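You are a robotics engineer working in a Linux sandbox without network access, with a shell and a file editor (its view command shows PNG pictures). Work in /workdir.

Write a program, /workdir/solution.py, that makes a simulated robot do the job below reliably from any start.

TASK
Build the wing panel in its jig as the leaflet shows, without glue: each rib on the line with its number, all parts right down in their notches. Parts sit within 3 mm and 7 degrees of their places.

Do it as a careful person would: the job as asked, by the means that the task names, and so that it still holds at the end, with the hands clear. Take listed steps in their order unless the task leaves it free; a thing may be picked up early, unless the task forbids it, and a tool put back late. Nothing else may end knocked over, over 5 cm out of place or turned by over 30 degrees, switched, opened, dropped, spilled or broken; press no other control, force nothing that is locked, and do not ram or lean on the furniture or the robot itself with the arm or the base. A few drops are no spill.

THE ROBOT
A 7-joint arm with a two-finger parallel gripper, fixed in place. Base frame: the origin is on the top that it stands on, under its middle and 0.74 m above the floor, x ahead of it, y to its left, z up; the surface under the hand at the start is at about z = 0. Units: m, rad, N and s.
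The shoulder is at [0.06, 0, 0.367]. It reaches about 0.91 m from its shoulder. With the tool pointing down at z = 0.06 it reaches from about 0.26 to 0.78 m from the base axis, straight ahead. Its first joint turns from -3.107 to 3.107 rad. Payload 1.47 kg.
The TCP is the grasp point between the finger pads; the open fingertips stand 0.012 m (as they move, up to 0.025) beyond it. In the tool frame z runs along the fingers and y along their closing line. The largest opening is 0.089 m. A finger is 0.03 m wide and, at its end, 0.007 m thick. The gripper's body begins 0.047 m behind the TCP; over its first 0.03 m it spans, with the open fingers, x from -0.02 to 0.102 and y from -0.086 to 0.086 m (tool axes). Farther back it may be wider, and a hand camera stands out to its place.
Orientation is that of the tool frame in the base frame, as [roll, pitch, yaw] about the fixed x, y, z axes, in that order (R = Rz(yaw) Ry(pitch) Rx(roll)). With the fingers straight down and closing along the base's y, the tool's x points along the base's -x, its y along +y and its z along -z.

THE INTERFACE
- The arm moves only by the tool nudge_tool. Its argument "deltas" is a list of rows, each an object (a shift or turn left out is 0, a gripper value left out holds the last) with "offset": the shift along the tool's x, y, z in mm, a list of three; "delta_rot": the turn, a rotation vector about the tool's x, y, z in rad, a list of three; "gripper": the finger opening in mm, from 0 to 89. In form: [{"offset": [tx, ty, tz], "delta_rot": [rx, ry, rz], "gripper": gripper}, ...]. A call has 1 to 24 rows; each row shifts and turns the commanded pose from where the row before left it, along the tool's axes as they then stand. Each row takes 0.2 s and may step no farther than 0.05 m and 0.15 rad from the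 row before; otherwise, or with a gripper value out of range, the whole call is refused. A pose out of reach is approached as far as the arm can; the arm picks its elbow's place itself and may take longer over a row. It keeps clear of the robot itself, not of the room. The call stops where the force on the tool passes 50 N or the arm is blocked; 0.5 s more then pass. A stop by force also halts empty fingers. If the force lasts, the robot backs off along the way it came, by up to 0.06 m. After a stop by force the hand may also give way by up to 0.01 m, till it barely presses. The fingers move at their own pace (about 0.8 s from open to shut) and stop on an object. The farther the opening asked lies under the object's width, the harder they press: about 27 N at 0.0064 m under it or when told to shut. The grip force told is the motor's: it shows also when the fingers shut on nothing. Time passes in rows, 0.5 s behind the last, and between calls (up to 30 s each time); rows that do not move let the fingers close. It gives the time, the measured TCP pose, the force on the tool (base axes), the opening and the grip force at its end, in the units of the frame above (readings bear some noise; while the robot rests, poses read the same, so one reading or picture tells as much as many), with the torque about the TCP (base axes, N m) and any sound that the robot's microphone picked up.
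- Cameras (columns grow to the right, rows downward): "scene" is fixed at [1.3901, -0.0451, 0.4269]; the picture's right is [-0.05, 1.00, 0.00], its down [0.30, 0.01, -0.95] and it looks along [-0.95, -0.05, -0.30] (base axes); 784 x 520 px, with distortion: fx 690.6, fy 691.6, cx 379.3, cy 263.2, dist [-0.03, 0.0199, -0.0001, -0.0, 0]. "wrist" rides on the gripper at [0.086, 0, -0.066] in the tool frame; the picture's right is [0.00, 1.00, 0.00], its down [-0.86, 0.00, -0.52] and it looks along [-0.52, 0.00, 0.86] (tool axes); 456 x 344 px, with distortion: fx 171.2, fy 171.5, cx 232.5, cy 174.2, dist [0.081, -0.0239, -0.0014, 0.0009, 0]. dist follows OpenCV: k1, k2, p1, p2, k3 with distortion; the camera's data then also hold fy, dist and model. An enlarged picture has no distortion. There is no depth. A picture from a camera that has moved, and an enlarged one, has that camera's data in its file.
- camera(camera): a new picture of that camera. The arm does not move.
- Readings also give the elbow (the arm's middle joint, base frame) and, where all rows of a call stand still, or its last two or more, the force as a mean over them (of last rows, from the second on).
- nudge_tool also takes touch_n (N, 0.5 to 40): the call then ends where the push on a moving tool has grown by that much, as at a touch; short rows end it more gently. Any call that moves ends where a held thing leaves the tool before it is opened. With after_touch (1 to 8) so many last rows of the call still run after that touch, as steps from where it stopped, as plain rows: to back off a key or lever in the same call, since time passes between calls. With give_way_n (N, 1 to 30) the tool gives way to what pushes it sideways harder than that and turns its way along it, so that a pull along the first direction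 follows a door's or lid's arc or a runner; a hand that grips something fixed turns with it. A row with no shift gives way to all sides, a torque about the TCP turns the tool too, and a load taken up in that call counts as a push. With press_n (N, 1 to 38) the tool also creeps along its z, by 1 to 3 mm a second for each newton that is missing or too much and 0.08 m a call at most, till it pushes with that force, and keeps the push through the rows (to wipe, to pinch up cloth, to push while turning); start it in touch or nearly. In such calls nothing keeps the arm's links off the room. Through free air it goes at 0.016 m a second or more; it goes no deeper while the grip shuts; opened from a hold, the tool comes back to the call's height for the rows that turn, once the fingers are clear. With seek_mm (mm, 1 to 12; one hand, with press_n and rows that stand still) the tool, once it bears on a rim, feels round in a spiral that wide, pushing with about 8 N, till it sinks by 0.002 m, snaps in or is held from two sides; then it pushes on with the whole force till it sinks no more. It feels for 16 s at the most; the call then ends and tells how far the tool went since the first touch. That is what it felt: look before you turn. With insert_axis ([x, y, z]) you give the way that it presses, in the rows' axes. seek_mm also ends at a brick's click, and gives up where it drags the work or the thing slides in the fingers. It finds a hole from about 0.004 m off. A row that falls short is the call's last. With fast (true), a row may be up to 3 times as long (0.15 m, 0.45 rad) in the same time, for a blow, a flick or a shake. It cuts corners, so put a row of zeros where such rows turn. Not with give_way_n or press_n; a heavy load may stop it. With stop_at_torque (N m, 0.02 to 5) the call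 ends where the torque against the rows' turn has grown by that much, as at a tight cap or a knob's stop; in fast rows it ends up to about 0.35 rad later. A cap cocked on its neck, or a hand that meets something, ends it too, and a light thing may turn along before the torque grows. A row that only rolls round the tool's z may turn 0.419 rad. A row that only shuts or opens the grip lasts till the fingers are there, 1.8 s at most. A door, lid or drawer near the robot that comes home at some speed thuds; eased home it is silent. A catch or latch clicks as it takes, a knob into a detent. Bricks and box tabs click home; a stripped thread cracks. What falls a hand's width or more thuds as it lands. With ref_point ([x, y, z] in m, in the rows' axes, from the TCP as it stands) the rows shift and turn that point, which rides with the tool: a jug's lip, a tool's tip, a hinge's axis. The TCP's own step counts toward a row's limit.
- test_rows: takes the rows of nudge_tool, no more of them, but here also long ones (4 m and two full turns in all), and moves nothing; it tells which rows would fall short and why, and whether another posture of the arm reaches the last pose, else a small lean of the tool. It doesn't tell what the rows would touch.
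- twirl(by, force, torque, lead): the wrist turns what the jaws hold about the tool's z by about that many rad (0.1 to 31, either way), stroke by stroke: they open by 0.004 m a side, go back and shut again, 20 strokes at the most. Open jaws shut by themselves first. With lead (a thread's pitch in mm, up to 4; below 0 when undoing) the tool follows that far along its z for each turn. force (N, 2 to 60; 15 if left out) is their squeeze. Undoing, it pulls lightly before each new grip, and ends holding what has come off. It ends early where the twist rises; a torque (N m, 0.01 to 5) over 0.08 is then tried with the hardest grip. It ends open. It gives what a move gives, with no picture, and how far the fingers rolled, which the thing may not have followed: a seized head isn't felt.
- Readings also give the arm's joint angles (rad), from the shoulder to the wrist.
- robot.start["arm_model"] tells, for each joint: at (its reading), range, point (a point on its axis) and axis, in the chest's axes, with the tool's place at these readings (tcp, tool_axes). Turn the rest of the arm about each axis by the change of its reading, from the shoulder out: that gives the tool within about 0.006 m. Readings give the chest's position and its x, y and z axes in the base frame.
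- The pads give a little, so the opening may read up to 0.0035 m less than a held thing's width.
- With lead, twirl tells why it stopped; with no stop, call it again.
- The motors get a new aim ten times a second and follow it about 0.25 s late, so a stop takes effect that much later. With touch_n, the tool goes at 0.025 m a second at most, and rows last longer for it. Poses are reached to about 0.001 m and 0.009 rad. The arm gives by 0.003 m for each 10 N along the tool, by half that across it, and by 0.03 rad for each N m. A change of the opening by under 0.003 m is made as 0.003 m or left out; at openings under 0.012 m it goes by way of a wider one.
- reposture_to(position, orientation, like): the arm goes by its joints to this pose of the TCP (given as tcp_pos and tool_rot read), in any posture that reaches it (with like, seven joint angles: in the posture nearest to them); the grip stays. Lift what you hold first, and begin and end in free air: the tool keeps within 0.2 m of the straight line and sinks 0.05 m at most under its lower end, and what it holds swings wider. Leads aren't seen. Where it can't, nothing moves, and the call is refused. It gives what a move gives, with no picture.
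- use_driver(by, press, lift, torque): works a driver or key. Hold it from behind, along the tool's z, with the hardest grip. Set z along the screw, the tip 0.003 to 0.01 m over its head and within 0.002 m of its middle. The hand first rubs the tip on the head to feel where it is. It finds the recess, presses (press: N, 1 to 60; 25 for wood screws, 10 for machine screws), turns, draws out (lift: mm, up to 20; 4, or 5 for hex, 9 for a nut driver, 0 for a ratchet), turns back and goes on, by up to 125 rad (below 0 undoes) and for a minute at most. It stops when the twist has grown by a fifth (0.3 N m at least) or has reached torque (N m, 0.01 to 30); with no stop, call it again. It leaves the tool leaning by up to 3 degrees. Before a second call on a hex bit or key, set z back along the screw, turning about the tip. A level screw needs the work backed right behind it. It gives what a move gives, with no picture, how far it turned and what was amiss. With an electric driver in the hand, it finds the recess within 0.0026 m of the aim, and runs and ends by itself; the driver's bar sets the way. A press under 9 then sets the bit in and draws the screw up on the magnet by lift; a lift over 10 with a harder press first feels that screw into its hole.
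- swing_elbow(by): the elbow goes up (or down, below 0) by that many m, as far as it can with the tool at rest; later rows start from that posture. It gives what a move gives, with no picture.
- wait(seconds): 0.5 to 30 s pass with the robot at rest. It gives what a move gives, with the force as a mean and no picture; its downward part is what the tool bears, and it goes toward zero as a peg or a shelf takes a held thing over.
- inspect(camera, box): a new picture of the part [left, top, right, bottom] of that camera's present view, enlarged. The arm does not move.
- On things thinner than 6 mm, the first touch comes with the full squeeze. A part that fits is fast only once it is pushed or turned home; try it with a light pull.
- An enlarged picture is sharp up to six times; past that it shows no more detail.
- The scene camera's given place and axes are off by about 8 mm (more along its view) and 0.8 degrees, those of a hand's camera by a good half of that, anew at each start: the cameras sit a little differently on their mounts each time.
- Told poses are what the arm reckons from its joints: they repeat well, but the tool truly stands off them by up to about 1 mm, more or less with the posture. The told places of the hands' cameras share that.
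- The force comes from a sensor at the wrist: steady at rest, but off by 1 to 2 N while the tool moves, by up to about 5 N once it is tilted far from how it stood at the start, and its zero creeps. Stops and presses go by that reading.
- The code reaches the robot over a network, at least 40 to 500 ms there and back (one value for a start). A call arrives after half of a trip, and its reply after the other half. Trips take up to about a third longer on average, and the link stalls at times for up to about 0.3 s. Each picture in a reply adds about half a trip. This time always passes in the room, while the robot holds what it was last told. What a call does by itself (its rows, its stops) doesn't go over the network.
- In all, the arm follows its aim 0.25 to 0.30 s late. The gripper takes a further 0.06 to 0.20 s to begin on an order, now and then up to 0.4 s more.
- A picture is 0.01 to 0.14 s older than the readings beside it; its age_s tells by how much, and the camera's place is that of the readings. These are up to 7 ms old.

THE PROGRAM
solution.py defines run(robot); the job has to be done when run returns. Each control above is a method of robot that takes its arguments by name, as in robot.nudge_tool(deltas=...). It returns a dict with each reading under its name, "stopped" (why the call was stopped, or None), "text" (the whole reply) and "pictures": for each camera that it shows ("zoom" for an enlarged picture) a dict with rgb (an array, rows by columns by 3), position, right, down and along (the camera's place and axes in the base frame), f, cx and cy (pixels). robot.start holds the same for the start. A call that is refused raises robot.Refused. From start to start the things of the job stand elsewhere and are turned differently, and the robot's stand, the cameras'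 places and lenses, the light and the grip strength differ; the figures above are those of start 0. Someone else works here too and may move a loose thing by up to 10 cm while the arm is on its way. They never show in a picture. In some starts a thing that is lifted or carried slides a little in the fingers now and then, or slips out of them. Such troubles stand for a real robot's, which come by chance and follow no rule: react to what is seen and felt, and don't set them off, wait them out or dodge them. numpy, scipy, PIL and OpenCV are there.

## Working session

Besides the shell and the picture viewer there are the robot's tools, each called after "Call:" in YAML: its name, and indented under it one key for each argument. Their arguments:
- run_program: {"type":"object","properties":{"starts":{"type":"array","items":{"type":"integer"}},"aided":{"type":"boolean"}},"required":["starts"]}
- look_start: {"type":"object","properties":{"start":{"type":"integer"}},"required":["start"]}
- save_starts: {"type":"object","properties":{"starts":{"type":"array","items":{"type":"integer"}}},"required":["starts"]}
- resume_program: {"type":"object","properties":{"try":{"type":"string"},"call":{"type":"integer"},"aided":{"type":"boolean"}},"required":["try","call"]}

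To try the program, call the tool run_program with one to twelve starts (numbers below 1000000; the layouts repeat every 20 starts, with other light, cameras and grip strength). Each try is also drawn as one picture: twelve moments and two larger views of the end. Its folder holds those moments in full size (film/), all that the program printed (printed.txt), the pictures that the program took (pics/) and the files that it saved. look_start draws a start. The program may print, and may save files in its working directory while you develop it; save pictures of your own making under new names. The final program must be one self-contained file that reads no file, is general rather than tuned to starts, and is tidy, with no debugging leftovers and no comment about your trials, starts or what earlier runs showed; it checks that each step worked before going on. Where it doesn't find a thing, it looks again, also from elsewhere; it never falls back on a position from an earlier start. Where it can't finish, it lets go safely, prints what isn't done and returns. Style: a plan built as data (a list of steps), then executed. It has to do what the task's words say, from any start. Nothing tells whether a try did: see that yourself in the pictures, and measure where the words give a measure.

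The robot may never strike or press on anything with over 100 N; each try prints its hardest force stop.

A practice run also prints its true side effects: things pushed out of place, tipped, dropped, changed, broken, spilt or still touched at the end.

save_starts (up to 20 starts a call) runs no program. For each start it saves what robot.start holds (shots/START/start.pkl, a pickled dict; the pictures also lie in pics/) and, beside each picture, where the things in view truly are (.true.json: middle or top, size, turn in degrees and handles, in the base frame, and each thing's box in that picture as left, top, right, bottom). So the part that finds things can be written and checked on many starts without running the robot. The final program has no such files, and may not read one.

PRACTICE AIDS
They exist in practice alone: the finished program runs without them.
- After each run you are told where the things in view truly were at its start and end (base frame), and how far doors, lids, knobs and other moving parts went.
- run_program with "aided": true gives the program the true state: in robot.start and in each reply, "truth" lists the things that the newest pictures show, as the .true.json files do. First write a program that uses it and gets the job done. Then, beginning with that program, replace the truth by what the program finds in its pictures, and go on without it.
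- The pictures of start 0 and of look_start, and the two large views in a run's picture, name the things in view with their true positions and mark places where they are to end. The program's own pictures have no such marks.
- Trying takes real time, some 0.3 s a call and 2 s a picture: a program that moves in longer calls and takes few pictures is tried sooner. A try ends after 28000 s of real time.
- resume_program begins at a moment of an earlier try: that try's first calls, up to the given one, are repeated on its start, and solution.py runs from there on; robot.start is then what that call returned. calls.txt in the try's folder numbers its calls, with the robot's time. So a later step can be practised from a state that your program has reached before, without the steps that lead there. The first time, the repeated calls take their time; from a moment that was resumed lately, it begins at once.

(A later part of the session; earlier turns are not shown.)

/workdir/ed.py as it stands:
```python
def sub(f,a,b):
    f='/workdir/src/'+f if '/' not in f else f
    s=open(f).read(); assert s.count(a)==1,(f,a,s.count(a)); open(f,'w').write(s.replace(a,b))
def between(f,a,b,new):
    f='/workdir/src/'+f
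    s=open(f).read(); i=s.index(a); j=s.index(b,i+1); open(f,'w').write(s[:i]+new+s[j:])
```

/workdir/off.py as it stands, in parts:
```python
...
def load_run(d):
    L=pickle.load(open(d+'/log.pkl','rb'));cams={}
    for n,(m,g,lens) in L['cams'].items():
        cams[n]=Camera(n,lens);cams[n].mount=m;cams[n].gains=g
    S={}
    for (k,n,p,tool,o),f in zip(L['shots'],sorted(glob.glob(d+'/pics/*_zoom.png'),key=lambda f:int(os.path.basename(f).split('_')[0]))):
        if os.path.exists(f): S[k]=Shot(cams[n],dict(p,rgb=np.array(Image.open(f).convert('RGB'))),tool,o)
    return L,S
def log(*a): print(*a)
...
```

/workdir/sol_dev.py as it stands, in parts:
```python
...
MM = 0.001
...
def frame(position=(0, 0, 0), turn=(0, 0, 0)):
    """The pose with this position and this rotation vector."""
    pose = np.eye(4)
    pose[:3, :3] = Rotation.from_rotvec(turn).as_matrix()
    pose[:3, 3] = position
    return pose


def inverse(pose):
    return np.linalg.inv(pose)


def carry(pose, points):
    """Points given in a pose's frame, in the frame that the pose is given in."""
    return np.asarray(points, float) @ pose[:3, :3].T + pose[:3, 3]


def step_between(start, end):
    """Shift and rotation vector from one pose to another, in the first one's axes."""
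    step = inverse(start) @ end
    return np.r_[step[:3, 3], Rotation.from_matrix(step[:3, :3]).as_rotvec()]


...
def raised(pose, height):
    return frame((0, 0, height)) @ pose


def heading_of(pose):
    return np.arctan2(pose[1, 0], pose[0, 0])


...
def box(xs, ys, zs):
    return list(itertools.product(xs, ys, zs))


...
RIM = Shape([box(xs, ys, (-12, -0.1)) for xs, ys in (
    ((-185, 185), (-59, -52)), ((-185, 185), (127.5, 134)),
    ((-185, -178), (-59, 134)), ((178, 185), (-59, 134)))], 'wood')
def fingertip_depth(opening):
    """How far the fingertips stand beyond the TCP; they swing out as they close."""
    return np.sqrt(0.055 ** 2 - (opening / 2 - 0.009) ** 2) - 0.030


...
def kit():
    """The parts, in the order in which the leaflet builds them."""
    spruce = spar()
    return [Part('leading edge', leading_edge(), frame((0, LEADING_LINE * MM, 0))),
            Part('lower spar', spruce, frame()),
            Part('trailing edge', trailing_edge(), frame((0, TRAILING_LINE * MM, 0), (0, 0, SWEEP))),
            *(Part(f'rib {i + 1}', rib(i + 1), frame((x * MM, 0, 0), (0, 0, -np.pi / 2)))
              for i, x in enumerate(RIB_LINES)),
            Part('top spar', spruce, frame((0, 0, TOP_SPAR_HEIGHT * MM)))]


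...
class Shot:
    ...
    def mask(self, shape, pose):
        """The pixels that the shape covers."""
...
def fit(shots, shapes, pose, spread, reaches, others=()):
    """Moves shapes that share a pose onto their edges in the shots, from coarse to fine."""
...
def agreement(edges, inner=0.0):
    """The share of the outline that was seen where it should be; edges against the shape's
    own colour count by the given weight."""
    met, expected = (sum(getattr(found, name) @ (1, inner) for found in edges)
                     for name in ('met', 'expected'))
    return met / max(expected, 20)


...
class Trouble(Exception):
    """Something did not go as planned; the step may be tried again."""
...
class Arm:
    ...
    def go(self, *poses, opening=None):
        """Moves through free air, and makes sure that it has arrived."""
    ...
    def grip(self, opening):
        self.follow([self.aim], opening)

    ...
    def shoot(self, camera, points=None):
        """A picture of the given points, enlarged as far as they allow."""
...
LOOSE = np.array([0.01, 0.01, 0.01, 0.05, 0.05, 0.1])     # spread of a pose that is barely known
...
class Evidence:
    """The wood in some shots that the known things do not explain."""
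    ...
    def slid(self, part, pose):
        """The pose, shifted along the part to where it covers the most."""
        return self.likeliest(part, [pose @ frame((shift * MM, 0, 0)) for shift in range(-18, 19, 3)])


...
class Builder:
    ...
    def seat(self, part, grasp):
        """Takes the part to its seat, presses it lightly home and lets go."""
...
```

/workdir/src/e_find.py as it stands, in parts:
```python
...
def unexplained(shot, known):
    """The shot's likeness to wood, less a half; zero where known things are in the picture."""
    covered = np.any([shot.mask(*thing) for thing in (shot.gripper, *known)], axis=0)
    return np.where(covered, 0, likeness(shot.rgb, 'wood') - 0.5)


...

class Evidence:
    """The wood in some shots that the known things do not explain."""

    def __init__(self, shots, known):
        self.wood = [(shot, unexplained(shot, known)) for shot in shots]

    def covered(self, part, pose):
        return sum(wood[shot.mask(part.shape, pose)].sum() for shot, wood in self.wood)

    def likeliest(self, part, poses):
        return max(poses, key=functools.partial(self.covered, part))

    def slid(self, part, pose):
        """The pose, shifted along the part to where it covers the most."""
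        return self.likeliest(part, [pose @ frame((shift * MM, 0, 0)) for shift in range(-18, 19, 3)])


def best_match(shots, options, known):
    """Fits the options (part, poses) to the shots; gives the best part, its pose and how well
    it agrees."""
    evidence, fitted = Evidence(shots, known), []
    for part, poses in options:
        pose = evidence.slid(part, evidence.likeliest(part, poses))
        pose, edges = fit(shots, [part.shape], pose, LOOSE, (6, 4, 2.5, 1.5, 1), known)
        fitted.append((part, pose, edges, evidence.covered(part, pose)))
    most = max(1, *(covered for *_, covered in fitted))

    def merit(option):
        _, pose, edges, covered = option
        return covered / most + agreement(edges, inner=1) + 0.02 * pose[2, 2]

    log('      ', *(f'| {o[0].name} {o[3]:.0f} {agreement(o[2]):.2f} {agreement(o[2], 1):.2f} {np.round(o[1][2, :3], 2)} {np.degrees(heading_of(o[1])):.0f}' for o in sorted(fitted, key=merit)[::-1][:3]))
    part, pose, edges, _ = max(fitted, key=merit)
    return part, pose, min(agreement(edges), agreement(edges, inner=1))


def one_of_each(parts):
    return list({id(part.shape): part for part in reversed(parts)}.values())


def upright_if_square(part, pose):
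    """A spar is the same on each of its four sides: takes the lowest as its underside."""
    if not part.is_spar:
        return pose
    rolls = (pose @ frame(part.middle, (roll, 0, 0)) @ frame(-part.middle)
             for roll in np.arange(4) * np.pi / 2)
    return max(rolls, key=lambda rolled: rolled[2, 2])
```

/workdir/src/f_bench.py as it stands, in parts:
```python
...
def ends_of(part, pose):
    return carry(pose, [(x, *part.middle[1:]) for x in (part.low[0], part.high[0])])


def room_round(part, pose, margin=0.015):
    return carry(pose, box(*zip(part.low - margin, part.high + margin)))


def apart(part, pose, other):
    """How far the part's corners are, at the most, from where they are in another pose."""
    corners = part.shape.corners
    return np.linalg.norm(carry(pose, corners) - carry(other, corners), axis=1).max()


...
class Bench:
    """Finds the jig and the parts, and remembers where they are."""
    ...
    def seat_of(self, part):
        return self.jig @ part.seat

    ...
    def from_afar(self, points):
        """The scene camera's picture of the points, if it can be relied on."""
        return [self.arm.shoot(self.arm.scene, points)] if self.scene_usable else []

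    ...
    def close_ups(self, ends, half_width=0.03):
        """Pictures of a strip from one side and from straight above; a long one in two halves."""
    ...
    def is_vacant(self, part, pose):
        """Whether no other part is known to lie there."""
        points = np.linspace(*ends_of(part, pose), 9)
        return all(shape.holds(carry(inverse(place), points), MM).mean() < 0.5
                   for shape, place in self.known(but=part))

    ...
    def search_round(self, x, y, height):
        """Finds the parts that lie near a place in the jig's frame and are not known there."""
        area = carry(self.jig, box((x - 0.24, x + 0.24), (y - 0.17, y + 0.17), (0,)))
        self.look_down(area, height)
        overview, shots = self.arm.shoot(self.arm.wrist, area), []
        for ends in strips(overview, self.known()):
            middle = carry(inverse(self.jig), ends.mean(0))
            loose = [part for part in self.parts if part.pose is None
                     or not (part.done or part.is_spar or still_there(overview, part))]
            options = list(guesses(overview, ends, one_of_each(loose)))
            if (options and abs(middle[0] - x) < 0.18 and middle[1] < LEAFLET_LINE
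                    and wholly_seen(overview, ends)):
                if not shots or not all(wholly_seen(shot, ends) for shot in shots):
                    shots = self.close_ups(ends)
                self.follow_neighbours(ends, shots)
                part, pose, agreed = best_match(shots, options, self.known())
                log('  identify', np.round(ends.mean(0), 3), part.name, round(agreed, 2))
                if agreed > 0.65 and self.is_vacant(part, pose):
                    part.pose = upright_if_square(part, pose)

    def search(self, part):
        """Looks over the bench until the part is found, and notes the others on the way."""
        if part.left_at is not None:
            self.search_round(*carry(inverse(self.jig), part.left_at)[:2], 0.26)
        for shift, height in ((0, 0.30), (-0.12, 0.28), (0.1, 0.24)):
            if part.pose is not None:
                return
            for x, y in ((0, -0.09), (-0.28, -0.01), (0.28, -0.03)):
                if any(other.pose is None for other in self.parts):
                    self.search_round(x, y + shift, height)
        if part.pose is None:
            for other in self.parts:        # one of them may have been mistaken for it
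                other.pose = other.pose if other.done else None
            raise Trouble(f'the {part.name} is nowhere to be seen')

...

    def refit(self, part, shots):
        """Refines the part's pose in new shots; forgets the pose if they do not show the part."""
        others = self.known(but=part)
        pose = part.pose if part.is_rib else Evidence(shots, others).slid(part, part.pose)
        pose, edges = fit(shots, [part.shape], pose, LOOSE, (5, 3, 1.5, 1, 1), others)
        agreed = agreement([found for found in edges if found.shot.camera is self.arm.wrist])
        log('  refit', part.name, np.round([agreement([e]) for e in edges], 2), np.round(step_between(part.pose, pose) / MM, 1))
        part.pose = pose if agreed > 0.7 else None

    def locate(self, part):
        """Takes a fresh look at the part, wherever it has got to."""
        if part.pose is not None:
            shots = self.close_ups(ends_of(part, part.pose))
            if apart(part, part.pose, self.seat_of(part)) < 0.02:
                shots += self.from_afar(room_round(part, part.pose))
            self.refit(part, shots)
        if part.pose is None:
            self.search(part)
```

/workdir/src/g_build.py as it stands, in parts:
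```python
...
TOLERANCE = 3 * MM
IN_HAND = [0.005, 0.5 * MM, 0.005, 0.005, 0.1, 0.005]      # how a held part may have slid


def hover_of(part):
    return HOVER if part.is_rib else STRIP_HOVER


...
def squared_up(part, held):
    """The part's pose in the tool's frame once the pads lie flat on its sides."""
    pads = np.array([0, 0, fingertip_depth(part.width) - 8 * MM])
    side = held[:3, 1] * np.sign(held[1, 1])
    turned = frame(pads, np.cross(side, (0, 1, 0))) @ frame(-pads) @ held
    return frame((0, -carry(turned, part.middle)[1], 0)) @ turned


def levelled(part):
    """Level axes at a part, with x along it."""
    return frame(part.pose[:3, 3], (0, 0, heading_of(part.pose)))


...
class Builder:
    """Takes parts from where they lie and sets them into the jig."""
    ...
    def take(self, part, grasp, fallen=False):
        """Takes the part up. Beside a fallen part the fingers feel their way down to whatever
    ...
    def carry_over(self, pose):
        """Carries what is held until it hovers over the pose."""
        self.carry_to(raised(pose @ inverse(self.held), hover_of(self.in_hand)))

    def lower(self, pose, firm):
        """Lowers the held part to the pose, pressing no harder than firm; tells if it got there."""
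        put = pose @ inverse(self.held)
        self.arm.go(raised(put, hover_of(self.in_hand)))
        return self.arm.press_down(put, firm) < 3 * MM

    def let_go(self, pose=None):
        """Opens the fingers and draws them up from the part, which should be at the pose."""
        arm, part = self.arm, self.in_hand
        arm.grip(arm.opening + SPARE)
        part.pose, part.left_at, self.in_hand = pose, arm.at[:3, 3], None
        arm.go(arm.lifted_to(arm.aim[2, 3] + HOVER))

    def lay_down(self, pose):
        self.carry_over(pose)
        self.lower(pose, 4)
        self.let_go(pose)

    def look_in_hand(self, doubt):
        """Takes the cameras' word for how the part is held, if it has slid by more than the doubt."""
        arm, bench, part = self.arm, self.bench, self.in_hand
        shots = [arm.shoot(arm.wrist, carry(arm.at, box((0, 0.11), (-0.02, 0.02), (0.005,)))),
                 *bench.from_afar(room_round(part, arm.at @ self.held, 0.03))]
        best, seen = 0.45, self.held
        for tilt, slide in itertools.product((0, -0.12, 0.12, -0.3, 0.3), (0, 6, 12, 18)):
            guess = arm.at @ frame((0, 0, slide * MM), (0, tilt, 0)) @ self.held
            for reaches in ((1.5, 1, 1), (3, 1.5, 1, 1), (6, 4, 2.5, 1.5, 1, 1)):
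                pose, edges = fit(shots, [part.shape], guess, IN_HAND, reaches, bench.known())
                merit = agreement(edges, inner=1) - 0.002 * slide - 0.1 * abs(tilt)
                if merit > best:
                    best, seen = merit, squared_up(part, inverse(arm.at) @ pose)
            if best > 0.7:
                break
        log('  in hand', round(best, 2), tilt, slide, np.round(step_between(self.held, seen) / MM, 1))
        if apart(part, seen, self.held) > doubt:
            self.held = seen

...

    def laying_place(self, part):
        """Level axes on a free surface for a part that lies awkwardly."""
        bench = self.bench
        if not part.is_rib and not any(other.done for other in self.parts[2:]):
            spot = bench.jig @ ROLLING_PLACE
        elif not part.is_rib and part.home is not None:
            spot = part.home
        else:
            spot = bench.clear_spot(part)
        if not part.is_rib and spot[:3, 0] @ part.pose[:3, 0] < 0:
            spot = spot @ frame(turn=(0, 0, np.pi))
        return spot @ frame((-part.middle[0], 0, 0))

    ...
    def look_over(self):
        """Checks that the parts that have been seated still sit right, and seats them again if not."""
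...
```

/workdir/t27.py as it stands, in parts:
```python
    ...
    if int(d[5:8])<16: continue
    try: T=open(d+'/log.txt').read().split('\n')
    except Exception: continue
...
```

View /workdir/tmp/a.png

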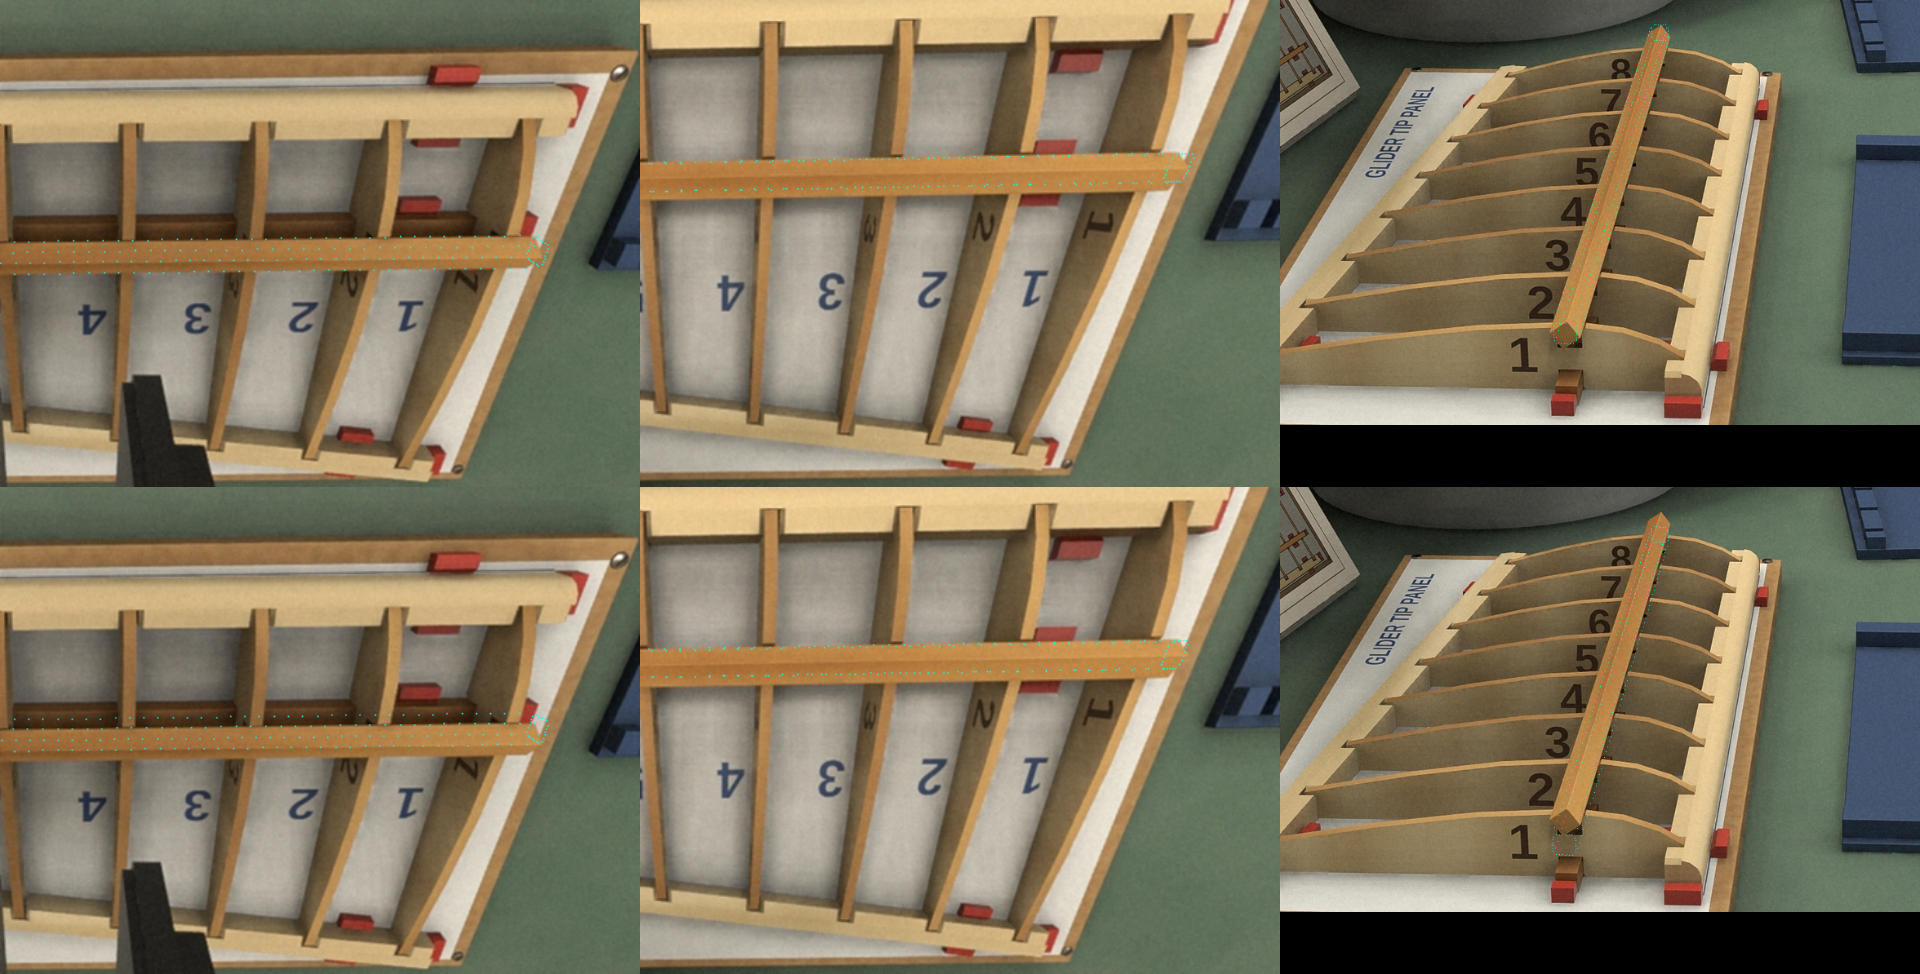

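```bash
cd /workdir && cat > t28.py <<'EOF'
"""multi-start refit for spars, on recorded shots"""
from off import *
import re
sol_dev.log=lambda *a:None
np.set_printoptions(suppress=True,linewidth=200)
def starts(part,pose):
    about=lambda turn,up: raised(pose@frame(part.middle,turn)@frame(-part.middle),up*MM)
    return [pose,about((np.pi/4,0,0),6),about((0,0,0),8),about((0,.025,0),4),about((0,-.025,0),4)]
for d in sys.argv[1:]:
    L,S=load_run(d);J=L['jig'];P=kit();T=open(d+'/log.txt').read().split('\n')
    for i,l in enumerate(T):
        m=re.match(r'\[(\d+)\]\s+refit (top spar|lower spar) \[([^]]*)\]',l)
        if not m or len(m[3].split())!=5: continue
        k=int(m[1]);ks=[q for q in S if q<=k][-5:];shots=[S[q] for q in ks]
        n=[p.name for p in P].index(m[2]);p=P[n]
        known=[(RIM,J)]+[(q.shape,J@q.seat) for q in P[:n]]
        ev=Evidence(shots,known);out=[];t0=time.time()
        for s in starts(p,J@p.seat):
            pose,edges=fit(shots,[p.shape],ev.slid(p,s),LOOSE,(5,3,1.5,1,1),known)
            st=step_between(J@p.seat@frame(p.middle),pose@frame(p.middle))/MM
            out.append('%.2f/%.2f [%.0f %.0f %.0f r%.0f t%.0f]'%(agreement(edges[:4]),agreement(edges,1),*st[:3],st[3]*.0573,st[4]))
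        print(d[5:],k,m[2][:3],' | '.join(out),round(time.time()-t0,1))
EOF
python3 t28.py runs/032_start34 runs/032_start28 runs/032_start29 runs/032_start30 runs/032_start33
```

```text
032_start34 185 low 0.94/0.71 [-1 1 0 r3 t0] | 0.63/0.39 [1 1 1 r45 t14] | 0.92/0.69 [-1 1 0 r3 t-0] | 0.95/0.71 [-1 1 0 r3 t0] | 0.93/0.71 [-1 1 0 r3 t0] 0.5
032_start34 494 top 0.63/0.54 [4 -0 6 r-0 t-1] | 0.99/0.73 [5 1 4 r51 t-0] | 0.89/0.58 [2 -0 7 r-1 t-1] | 0.62/0.55 [4 -0 6 r-1 t-1] | 0.61/0.53 [4 -0 6 r-1 t-1] 0.9
032_start34 510 top 0.60/0.51 [3 0 5 r2 t0] | 0.91/0.73 [3 1 4 r40 t1] | 0.61/0.53 [1 -0 6 r3 t-1] | 0.60/0.52 [3 0 5 r3 t0] | 0.61/0.52 [3 0 5 r3 t-1] 0.9
032_start34 524 top 0.93/0.78 [3 2 0 r1 t1] | 0.65/0.37 [-0 0 3 r46 t0] | 0.93/0.78 [3 2 0 r1 t1] | 0.93/0.79 [3 2 0 r1 t2] | 0.93/0.78 [3 2 0 r1 t1] 0.9
032_start34 545 top 0.91/0.77 [6 0 4 r13 t2] | 0.66/0.48 [6 1 4 r37 t5] | 0.84/0.69 [6 -1 4 r3 t8] | 0.91/0.76 [6 0 4 r13 t3] | 0.87/0.76 [6 0 4 r13 t2] 0.9
032_start34 594 top 0.92/0.94 [3 2 0 r1 t1] | 0.61/0.42 [1 -0 4 r45 t-1] | 0.92/0.95 [3 2 0 r1 t1] | 0.92/0.94 [4 2 0 r1 t1] | 0.92/0.94 [3 2 0 r1 t1] 0.9
032_start34 617 top 0.95/0.97 [6 1 -0 r1 t1] | 0.56/0.40 [4 -1 3 r46 t1] | 0.95/0.96 [6 1 -0 r1 t1] | 0.95/0.97 [6 1 -0 r1 t1] | 0.96/0.96 [6 1 -0 r1 t1] 0.9
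032_start34 666 top 0.96/0.73 [-4 2 -0 r1 t-0] | 0.59/0.44 [-1 0 3 r46 t-1] | 0.95/0.78 [1 2 0 r1 t1] | 0.96/0.73 [-4 2 -1 r1 t0] | 0.95/0.72 [-4 2 -0 r1 t-0] 0.9
032_start34 689 top 0.86/0.75 [8 1 -0 r1 t1] | 0.56/0.37 [6 -1 3 r46 t0] | 0.85/0.74 [8 1 -0 r1 t1] | 0.86/0.75 [8 1 -0 r1 t1] | 0.86/0.74 [8 1 -0 r1 t1] 0.9
032_start34 739 top 0.88/0.40 [-5 3 1 r-1 t-1] | 0.87/0.66 [-2 2 4 r52 t4] | 0.82/0.37 [-1 3 3 r-2 t2] | 0.85/0.38 [-2 3 3 r-3 t0] | 0.61/0.33 [-3 2 4 r-6 t-10] 0.9
032_start28 118 low 0.98/0.95 [-0 0 -0 r-2 t0] | 0.49/0.38 [-0 0 1 r48 t1] | 0.98/0.92 [-0 0 -0 r-2 t0] | 0.98/0.94 [-0 0 -0 r-2 t0] | 0.98/0.93 [-0 0 -0 r-2 t0] 0.5
032_start28 399 top 0.96/0.94 [0 -1 0 r1 t0] | 0.65/0.46 [-0 1 -1 r38 t-0] | 0.96/0.93 [0 -1 0 r1 t-0] | 0.96/0.90 [0 -1 0 r1 t-0] | 0.96/0.90 [0 -1 0 r1 t-0] 0.9
032_start29 117 low 0.94/0.89 [0 -0 1 r2 t0] | 0.69/0.46 [-0 0 0 r44 t1] | 0.99/0.83 [-0 -0 1 r2 t1] | 0.98/0.91 [0 -0 1 r2 t0] | 0.99/0.83 [-0 -0 1 r2 t1] 0.5
032_start29 394 top 0.98/0.78 [0 1 1 r1 t0] | 0.60/0.45 [-0 1 0 r47 t-2] | 0.98/0.76 [0 1 1 r1 t0] | 0.98/0.76 [0 1 1 r1 t0] | 0.98/0.77 [0 1 1 r1 t0] 0.9
032_start30 113 low 0.94/0.93 [-0 0 -0 r0 t1] | 0.66/0.36 [-0 -1 1 r48 t-2] | 0.94/0.93 [-0 0 -0 r0 t1] | 0.94/0.93 [-0 0 -0 r0 t1] | 0.94/0.93 [-0 0 -0 r0 t0] 0.5
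032_start30 393 top 0.95/0.95 [-1 0 -0 r0 t0] | 0.60/0.48 [1 -1 3 r47 t0] | 0.93/0.95 [-1 0 -0 r0 t0] | 0.94/0.95 [-1 0 -0 r0 t1] | 0.96/0.95 [-1 0 -0 r0 t1] 0.9
032_start33 117 low 0.95/0.93 [0 -0 0 r-1 t-0] | 0.66/0.48 [0 -1 1 r48 t2] | 0.95/0.93 [-0 -0 0 r-1 t-0] | 0.95/0.93 [0 -0 0 r-1 t-0] | 0.94/0.92 [-0 -0 0 r-1 t-0] 0.5
032_start33 402 top 0.95/0.95 [-1 0 1 r-0 t-0] | 0.65/0.47 [-2 1 -1 r49 t2] | 0.95/0.95 [-1 0 1 r-0 t-0] | 0.96/0.94 [-0 0 1 r-1 t-1] | 0.95/0.95 [-1 0 1 r-0 t-0] 1.0
```

```bash
cd /workdir && cat > e1.py <<'EOF'
from ed import *
between('src/e_find.py','class Evidence:','def one_of_each','''class Evidence:
    """The wood in some shots that the known things do not explain."""

    def __init__(self, shots, known):
        self.shots, self.known = shots, known
        self.wood = [(shot, unexplained(shot, known)) for shot in shots]

    def covered(self, part, pose):
        return sum(wood[shot.mask(part.shape, pose)].sum() for shot, wood in self.wood)

    def likeliest(self, part, poses):
        return max(poses, key=functools.partial(self.covered, part))

    def slid(self, part, pose):
        """The pose, shifted along the part to where it covers the most."""
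        return self.likeliest(part, [pose @ frame((shift * MM, 0, 0)) for shift in range(-18, 19, 3)])

    def best_fit(self, starts, reaches):
        """Fits each of the starts (part, pose); gives the best part, its pose and its edges."""
        fits = [(part, *fit(self.shots, [part.shape], pose, LOOSE, reaches, self.known))
                for part, pose in starts]
        covers = np.array([self.covered(part, pose) for part, pose, _ in fits])
        merits = covers / max(covers.max(), 1) + [agreement(edges, inner=1) + 0.02 * pose[2, 2]
                                                  for _, pose, edges in fits]
        log('      ', *(f'| {fits[i][0].name} {covers[i]:.0f} {agreement(fits[i][2]):.2f} {agreement(fits[i][2], 1):.2f} {np.round(fits[i][1][2, :3], 2)} {np.degrees(heading_of(fits[i][1])):.0f}' for i in np.argsort(-merits)[:3]))
        return fits[merits.argmax()]

    def best_match(self, options):
        """The best of the options (part, poses): the part, its pose and how well it agrees."""
        starts = [(part, self.slid(part, self.likeliest(part, poses))) for part, poses in options]
        part, pose, edges = self.best_fit(starts, (6, 4, 2.5, 1.5, 1))
        return part, pose, min(agreement(edges), agreement(edges, inner=1))


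''')
sub('src/e_find.py','''def upright_if_square(part, pose):
    """A spar is the same on each of its four sides: takes the lowest as its underside."""
    if not part.is_spar:
        return pose
    rolls = (pose @ frame(part.middle, (roll, 0, 0)) @ frame(-part.middle)
             for roll in np.arange(4) * np.pi / 2)
    return max(rolls, key=lambda rolled: rolled[2, 2])''','''def rolled(part, pose, roll):
    return pose @ frame(part.middle, (roll, 0, 0)) @ frame(-part.middle)


def upright_if_square(part, pose):
    """A spar is the same on each of its four sides: takes the lowest as its underside."""
    sides = range(4 if part.is_spar else 1)
    return max((rolled(part, pose, side * np.pi / 2) for side in sides), key=lambda pose: pose[2, 2])''')
sub('src/f_bench.py','best_match(shots, options, self.known())','Evidence(shots, self.known()).best_match(options)')
between('src/f_bench.py','    def refit(self','    def locate','''    def refit(self, part, pose, shots):
        """Takes the part to be near the pose, if the shots show it there."""
        evidence, starts = Evidence(shots, self.known(but=part)), [pose]
        if not part.is_rib:
            starts.append(evidence.slid(part, pose))
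        if part.is_spar:            # it may have come to stand on one corner over a notch, or off it
            starts.append(raised(rolled(part, pose, np.pi / 4), 5 * MM * np.sign(pose[2, 2] - 0.9)))
        _, seen, edges = evidence.best_fit([(part, start) for start in starts], (5, 3, 1.5, 1, 1))
        agreed = agreement([found for found in edges if found.shot.camera is self.arm.wrist])
        log('  refit', part.name, np.round([agreement([e]) for e in edges], 2), np.round(step_between(pose, seen) / MM, 1))
        part.pose = upright_if_square(part, seen) if agreed > 0.7 and self.is_vacant(part, seen) else None

    def look_for(self, part, pose):
        shots = self.close_ups(ends_of(part, pose))
        if apart(part, pose, self.seat_of(part)) < 0.02:
            shots += self.from_afar(room_round(part, pose))
        self.refit(part, pose, shots)

''')
between('src/f_bench.py','        if part.pose is not None:\n            shots = self.close_ups(ends_of(part, part.pose))','        if part.pose is None:\n            self.search(part)','''        if part.pose is not None:
            self.look_for(part, part.pose)
''')
sub('src/f_bench.py','''            self.search_round(*carry(inverse(self.jig), part.left_at)[:2], 0.26)
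''','''            self.search_round(*carry(inverse(self.jig), part.left_at)[:2], 0.26)
            if part.pose is None:           # in its seat, it may not stand out from the others
                self.look_for(part, self.seat_of(part))
''')
between('src/g_build.py','    def look_in_hand','    def laying_place','''    def look_in_hand(self, lengthwise):
        """Takes the cameras' word for how the part is held, if they show that it has slid.
        It is not expected to be off by much more than the given length along the pads."""
        arm, bench, part = self.arm, self.bench, self.in_hand
        shots = [arm.shoot(arm.wrist, carry(arm.at, box((0, 0.11), (-0.02, 0.02), (0.005,)))),
                 *bench.from_afar(room_round(part, arm.at @ self.held, 0.03))]
        spread = [lengthwise, 0.5 * MM, 5 * MM, 0.005, 0.1, 0.005]
        best, seen = 0.45, self.held
        for tilt, slide in itertools.product((0, -0.12, 0.12, -0.3, 0.3), (0, 6, 12, 18)):
            guess = arm.at @ frame((0, 0, slide * MM), (0, tilt, 0)) @ self.held
            for reaches in ((1.5, 1, 1), (3, 1.5, 1, 1), (6, 4, 2.5, 1.5, 1, 1)):
                pose, edges = fit(shots, [part.shape], guess, spread, reaches, bench.known())
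                held = squared_up(part, inverse(arm.at) @ pose)
                merit = agreement(edges, inner=1) - 5 * apart(part, held, self.held)
                if merit > best and between_pads(part, held):
                    best, seen = merit, held
            if best > 0.7:
                break
        log('  in hand', round(best, 2), tilt, slide, np.round(step_between(self.held, seen) / MM, 1))
        if apart(part, seen, self.held) > 2 * MM:
            self.held = seen

    def seat(self, part, grasp):
        """Takes the part to its seat, presses it lightly home and lets go."""
        seat = self.bench.seat_of(part)
        self.take(part, grasp)
        for lengthwise in (0.3 * MM, MM, 5 * MM):
            self.carry_over(seat)
            self.look_in_hand(lengthwise)
            if self.lower(seat, 13):
                self.let_go(seat)
                return
            log('  JAM')
        self.lay_down(self.taken_from)
        self.look_over()
        raise Trouble(f'the {part.name} met something on its way down')

''')
sub('src/g_build.py','''IN_HAND = [0.005, 0.5 * MM, 0.005, 0.005, 0.1, 0.005]      # how a held part may have slid
''','')
sub('src/g_build.py','''def levelled(part):''','''def between_pads(part, held):
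    """Whether a part with this pose in the tool's frame is still in the fingers' grip."""
    x, _, z = carry(held, part.shape.points).T
    return np.any((np.abs(x) < 10 * MM) & (z < fingertip_depth(part.width) - 1.5 * MM))


def levelled(part):''')
EOF
python3 e1.py && sed -n '/def look_for/,$p' src/f_bench.py && cat > t29.py <<'EOF'
"""in-hand look on recorded shots (first attempts)"""
from off import *
import re,types
np.set_printoptions(suppress=True,linewidth=200)
OUT=[]
sol_dev.log=lambda *a:OUT.append(' '.join(map(str,a)))
for d in sys.argv[1:]:
    L,S=load_run(d);J=L['jig'];T=open(d+'/log.txt').read().split('\n');prev=''
    for i,l in enumerate(T):
        n,_,t=l.partition(' ');t=t.strip()
        if t in ('leading edge','lower spar','trailing edge','top spar') or re.fullmatch(r'rib \d',t): cur=t
        if t.startswith('in hand') and not prev.startswith('JAM'):
            k=int(n[1:-1]);ks=[q for q in S if q<=k][-2:]
            B=Builder.__new__(Builder);B.parts=P=kit();j=[p.name for p in P].index(cur);p=P[j]
            at=S[ks[0]].gripper[1]
            B.arm=types.SimpleNamespace(at=at,wrist=0,shoot=lambda *a:S[ks[0]]);B.bench=Bench(B.arm,P);B.bench.jig=J;B.bench.from_afar=lambda *a:[S[ks[1]]]
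            for q in P[:j]: q.pose=J@q.seat
            B.in_hand=p;B.held=h0=squared_up(p,inverse(at)@raised(J@p.seat,hover_of(p) if int(d[5:8])>28 else .04))
            OUT.clear();t0=time.time();B.look_in_hand(.3*MM)
            old=np.array(re.findall(r'\[([^]]*)\]',t)[-1].split(),float)
            if B.held is not h0 or np.hypot(old[0],abs(old[2])+abs(old[4])*.1)>3 or OUT[-1].split()[2]=='0.45': print(d[5:],k,cur,'old',old[[0,2,4]],'new',OUT[-1][9:],round(time.time()-t0,1))
        prev=t
EOF
python3 t29.py runs/032_start3[1245] runs/018_start16 runs/018_start18 runs/018_start21
```

```text
Traceback (most recent call last):
  File "/workdir/e1.py", line 2, in <module>
    between('src/e_find.py','class Evidence:','def one_of_each','''class Evidence:
    ~~~~~~~^^^^^^^^^^^^^^^^^^^^^^^^^^^^^^^^^^^^^^^^^^^^^^^^^^^^^^^^^^^^^^^^^^^^^^^
  File "/workdir/ed.py", line 6, in between
    s=open(f).read(); i=s.index(a); j=s.index(b,i+1); open(f,'w').write(s[:i]+new+s[j:])
      ~~~~^^^
FileNotFoundError: [Errno 2] No such file or directory: '/workdir/src/src/e_find.py'
python3.13: can't open file '/workdir/t29.py': [Errno 2] No such file or directory
```

```bash
cd /workdir && cat ed.py && sed -i "s#'src/#'#" e1.py && python3 e1.py && sed -n '/def look_for/,$p' src/f_bench.py; cat > t29.py <<'EOF'
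"""in-hand look on recorded shots (first attempts)"""
from off import *
import re,types
np.set_printoptions(suppress=True,linewidth=200)
OUT=[]
sol_dev.log=lambda *a:OUT.append(' '.join(map(str,a)))
for d in sys.argv[1:]:
    L,S=load_run(d);J=L['jig'];T=open(d+'/log.txt').read().split('\n');prev=''
    for i,l in enumerate(T):
        n,_,t=l.partition(' ');t=t.strip()
        if t in ('leading edge','lower spar','trailing edge','top spar') or re.fullmatch(r'rib \d',t): cur=t
        if t.startswith('in hand') and not prev.startswith('JAM'):
            k=int(n[1:-1]);ks=[q for q in S if q<=k][-2:]
            B=Builder.__new__(Builder);B.parts=P=kit();j=[p.name for p in P].index(cur);p=P[j]
            at=S[ks[0]].gripper[1]
            B.arm=types.SimpleNamespace(at=at,wrist=0,shoot=lambda *a:S[ks[0]]);B.bench=Bench(B.arm,P);B.bench.jig=J;B.bench.from_afar=lambda *a:[S[ks[1]]]
            for q in P[:j]: q.pose=J@q.seat
            B.in_hand=p;B.held=h0=squared_up(p,inverse(at)@raised(J@p.seat,hover_of(p) if int(d[5:8])>28 else .04))
            OUT.clear();t0=time.time();B.look_in_hand(.3*MM)
            old=np.array(re.findall(r'\[([^]]*)\]',t)[-1].split(),float)
            if B.held is not h0 or np.hypot(old[0],abs(old[2])+abs(old[4])*.1)>3 or OUT[-1].split()[2]=='0.45': print(d[5:],k,cur,'old',old[[0,2,4]],'new',OUT[-1][9:],round(time.time()-t0,1))
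        prev=t
EOF
python3 t29.py runs/032_start3[1245] runs/018_start16 runs/018_start18 runs/018_start21
```

```text
def sub(f,a,b):
    f='/workdir/src/'+f if '/' not in f else f
    s=open(f).read(); assert s.count(a)==1,(f,a,s.count(a)); open(f,'w').write(s.replace(a,b))
def between(f,a,b,new):
    f='/workdir/src/'+f
    s=open(f).read(); i=s.index(a); j=s.index(b,i+1); open(f,'w').write(s[:i]+new+s[j:])
    def look_for(self, part, pose):
        shots = self.close_ups(ends_of(part, pose))
        if apart(part, pose, self.seat_of(part)) < 0.02:
            shots += self.from_afar(room_round(part, pose))
        self.refit(part, pose, shots)

    def locate(self, part):
        """Takes a fresh look at the part, wherever it has got to."""
        if part.pose is not None:
            self.look_for(part, part.pose)
        if part.pose is None:
            self.search(part)
032_start31 190 rib 2 old [ 0.9  1.  -1.9] new  0.61 0.3 18 [ 2.7  0.   0.8  0.  -1.6  0. ] 3.4
032_start32 78 leading edge old [-0.6 -0.8 -1.1] new  0.62 0.3 18 [-3.4  0.   1.   0.   1.8 -0. ] 2.5
032_start32 198 rib 2 old [1.2 1.4 0.3] new  0.55 0.3 18 [3.7 0.  1.1 0.  2.7 0. ] 3.2
032_start32 270 rib 5 old [0.4 0.4 2.6] new  0.78 0.12 6 [1.9 0.  0.9 0.  2.8 0. ] 1.9
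032_start32 345 rib 7 old [ 0.8  0.9 -1.8] new  0.78 0.12 6 [  1.9  -0.    0.8  -0.  -14.5  -0. ] 2.2
032_start34 77 leading edge old [ 0.4  0.1 -3.2] new  0.61 0.3 18 [ 0.1  0.   1.2  0.  -8.6 -0. ] 2.4
032_start34 105 lower spar old [-2.4  1.3  1.4] new  0.74 -0.12 0 [ 3.1 -0.   1.2 -0.   4.4 -0. ] 0.6
032_start34 167 lower spar old [-1.9  1.9 -3.7] new  0.7 0 0 [-0.  -0.   1.3 -0.  -6.1 -0. ] 0.1
032_start34 201 trailing edge old [0. 0. 0.] new  0.8 0.12 0 [-3.2  0.   1.5  0.   3.9 -0. ] 1.8
032_start34 303 rib 3 old [-0.3 -0.   1.3] new  0.58 0.3 18 [ 3.4  0.   0.7 -0.  10.   0. ] 3.4
032_start34 375 rib 6 old [ 1.3 -0.  -1. ] new  0.7 0.12 12 [ 3.1 -0.  -0.3  0.  -2.1 -0. ] 2.3
032_start34 401 rib 7 old [ 0.8  2.  -7.8] new  0.69 0.3 18 [ 1.5 -0.   2.9  0.  -8.4 -0. ] 4.2
032_start34 479 top spar old [ -6.  -12.6 145.9] new  0.48 0.3 18 [-2.6  0.  -3.3  0.  49.   0. ] 3.4
032_start34 532 top spar old [ -7.5 -21.4 206.4] new  0.57 0.3 18 [-3.5 -0.  -4.  -0.  43.4 -0. ] 3.4
032_start34 577 top spar old [-3.3  0.3 10.4] new  0.86 0.12 0 [-3.4  0.   1.   0.  12.9 -0. ] 1.7
032_start34 602 top spar old [ -9.9 -17.3 184.3] new  0.51 0.3 18 [ 0.  -0.  -0.2 -0.   0.2  0. ] 3.2
032_start34 651 top spar old [-1.4  2.1 15.8] new  0.64 0.3 18 [-3.2  0.   1.3  0.  10.4 -0. ] 3.3
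032_start34 674 top spar old [-10.  -23.9 180.6] new  0.47 0.3 18 [-0.  -0.  -1.  -0.  13.4 -0. ] 3.2
032_start34 721 top spar old [-0.9 -7.9 99.5] new  0.56 0.3 18 [-3.   0.  -0.4  0.  61.3  0. ] 3.2
032_start35 133 trailing edge old [ 0.5 -0.2  0.7] new  0.45 0.3 18 [ 3.1  0.  -1.2  0.  -5.5  0. ] 3.6
032_start35 201 rib 2 old [-0.6  0.7 -4.8] new  0.51 0.3 18 [ 2.  -0.   1.   0.  -3.3 -0. ] 3.2
032_start35 285 rib 5 old [-0.6 -0.2 -5.4] new  0.58 0.3 18 [-1.8 -0.  -1.2 -0.   0.7 -0. ] 3.7
018_start16 130 trailing edge old [ 0.3 -0.2 -2. ] new  0.45 0.3 18 [ 0.  0.  0. -0. -0. -0.] 4.0
018_start16 180 rib 2 old [ -0.6  -2.5 139.4] new  0.45 0.3 18 [ 0.  0.  0.  0. -0.  0.] 3.5
018_start16 286 rib 5 old [ 0.6 -1.9  0.5] new  0.86 0 0 [ 0.   0.  -2.3  0.   5.8  0. ] 0.2
018_start16 372 rib 8 old [-0.1 -2.9 26.3] new  0.93 0 6 [-0.9 -0.  -2.8  0.  30.1 -0. ] 0.4
018_start21 203 rib 2 old [-0.3 -3.2 -8.7] new  0.72 0 0 [-0.  -0.  -3.   0.  -2.6 -0. ] 0.2
```

```bash
cd /workdir && cat > t30.py <<'EOF'
"""wrist-only in-hand check on recorded shots (first attempts)"""
from off import *
import re,types
np.set_printoptions(suppress=True,linewidth=200)
sol_dev.log=lambda *a:None
R=[]
for d in sys.argv[1:]:
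    L,S=load_run(d);J=L['jig'];T=open(d+'/log.txt').read().split('\n');prev=''
    for i,l in enumerate(T):
        n,_,t=l.partition(' ');t=t.strip()
        if t in ('leading edge','lower spar','trailing edge','top spar') or re.fullmatch(r'rib \d',t): cur=t
        if t.startswith('in hand') and not prev.startswith('JAM'):
            k=int(n[1:-1]);ks=[q for q in S if q<=k][-2:]
            P=kit();j=[p.name for p in P].index(cur);p=P[j]
            at=S[ks[0]].gripper[1];known=[(RIM,J)]+[(q.shape,J@q.seat) for q in P[:j]]
            h0=squared_up(p,inverse(at)@raised(J@p.seat,hover_of(p) if int(d[5:8])>28 else .04))
            old=np.array(re.findall(r'\[([^]]*)\]',t)[-1].split(),float)
            pose,e=fit([S[ks[0]]],[p.shape],at@h0,[.7*MM,.7*MM,.5*MM,.005,.003,.005],(1.5,1,1),known)
            pose2,e2=fit([S[ks[0]]],[p.shape],at@h0,[.7*MM,.7*MM,5*MM,.005,.1,.005],(3,1.5,1,1),known)
            s=step_between(at@h0,pose2)/MM
            R.append((d[5:],k,cur,old[[0,2,4]],agreement(e,1),agreement(e2,1),s[[0,2,4]].round(1),e[0].expected))
        prev=t
for kind in ('rib','spar','edge'):
    Q=[r for r in R if kind in r[2]];print(kind,len(Q),'tight',np.percentile([r[4] for r in Q],[1,10,50]).round(2),'loose',np.percentile([r[5] for r in Q],[1,10,50]).round(2),np.percentile(np.abs([r[6] for r in Q]),[50,90],axis=0).round(1).tolist())
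for r in R:
    if r[4]<.6 or abs(r[3][1])+abs(r[3][2])*.1>3: print(*r[:4],round(r[4],2),round(r[5],2),*r[6:])
EOF
python3 t30.py runs/032_start* runs/018_start*
```

```text
rib 161 tight [0.65 0.76 0.88] loose [0.66 0.82 0.91] [[0.1, 0.5, 16.3], [0.2, 1.8, 38.0]]
spar 47 tight [0.83 0.88 0.93] loose [0.75 0.85 0.92] [[0.0, 0.4, 3.9], [0.0, 1.0, 17.8]]
edge 40 tight [0.71 0.79 0.9 ] loose [0.72 0.84 0.93] [[0.3, 0.4, 5.9], [0.8, 1.0, 22.7]]
032_start34 479 top spar [ -6.  -12.6 145.9] 0.86 0.83 [  0.   -0.4 -13.8] [26 16]
032_start34 532 top spar [ -7.5 -21.4 206.4] 0.89 0.89 [  0.   -0.5 -10.5] [30 14]
032_start34 602 top spar [ -9.9 -17.3 184.3] 0.9 0.88 [  0.   -0.1 -10.2] [26 16]
032_start34 651 top spar [-1.4  2.1 15.8] 0.91 0.91 [-0.  -0.3  4.6] [29 15]
032_start34 674 top spar [-10.  -23.9 180.6] 0.93 0.9 [  0.   -0.1 -13.3] [27 15]
032_start34 721 top spar [-0.9 -7.9 99.5] 0.91 0.91 [-0.   0.1 -3.1] [26 17]
018_start16 180 rib 2 [ -0.6  -2.5 139.4] 0.74 0.76 [-0.1 -1.8 -7.7] [68 17]
018_start16 372 rib 8 [-0.1 -2.9 26.3] 0.94 0.98 [-0.1 -2.5 -3.4] [67 21]
018_start21 203 rib 2 [-0.3 -3.2 -8.7] 0.69 0.9 [  0.   -3.1 -13.1] [47 21]
```

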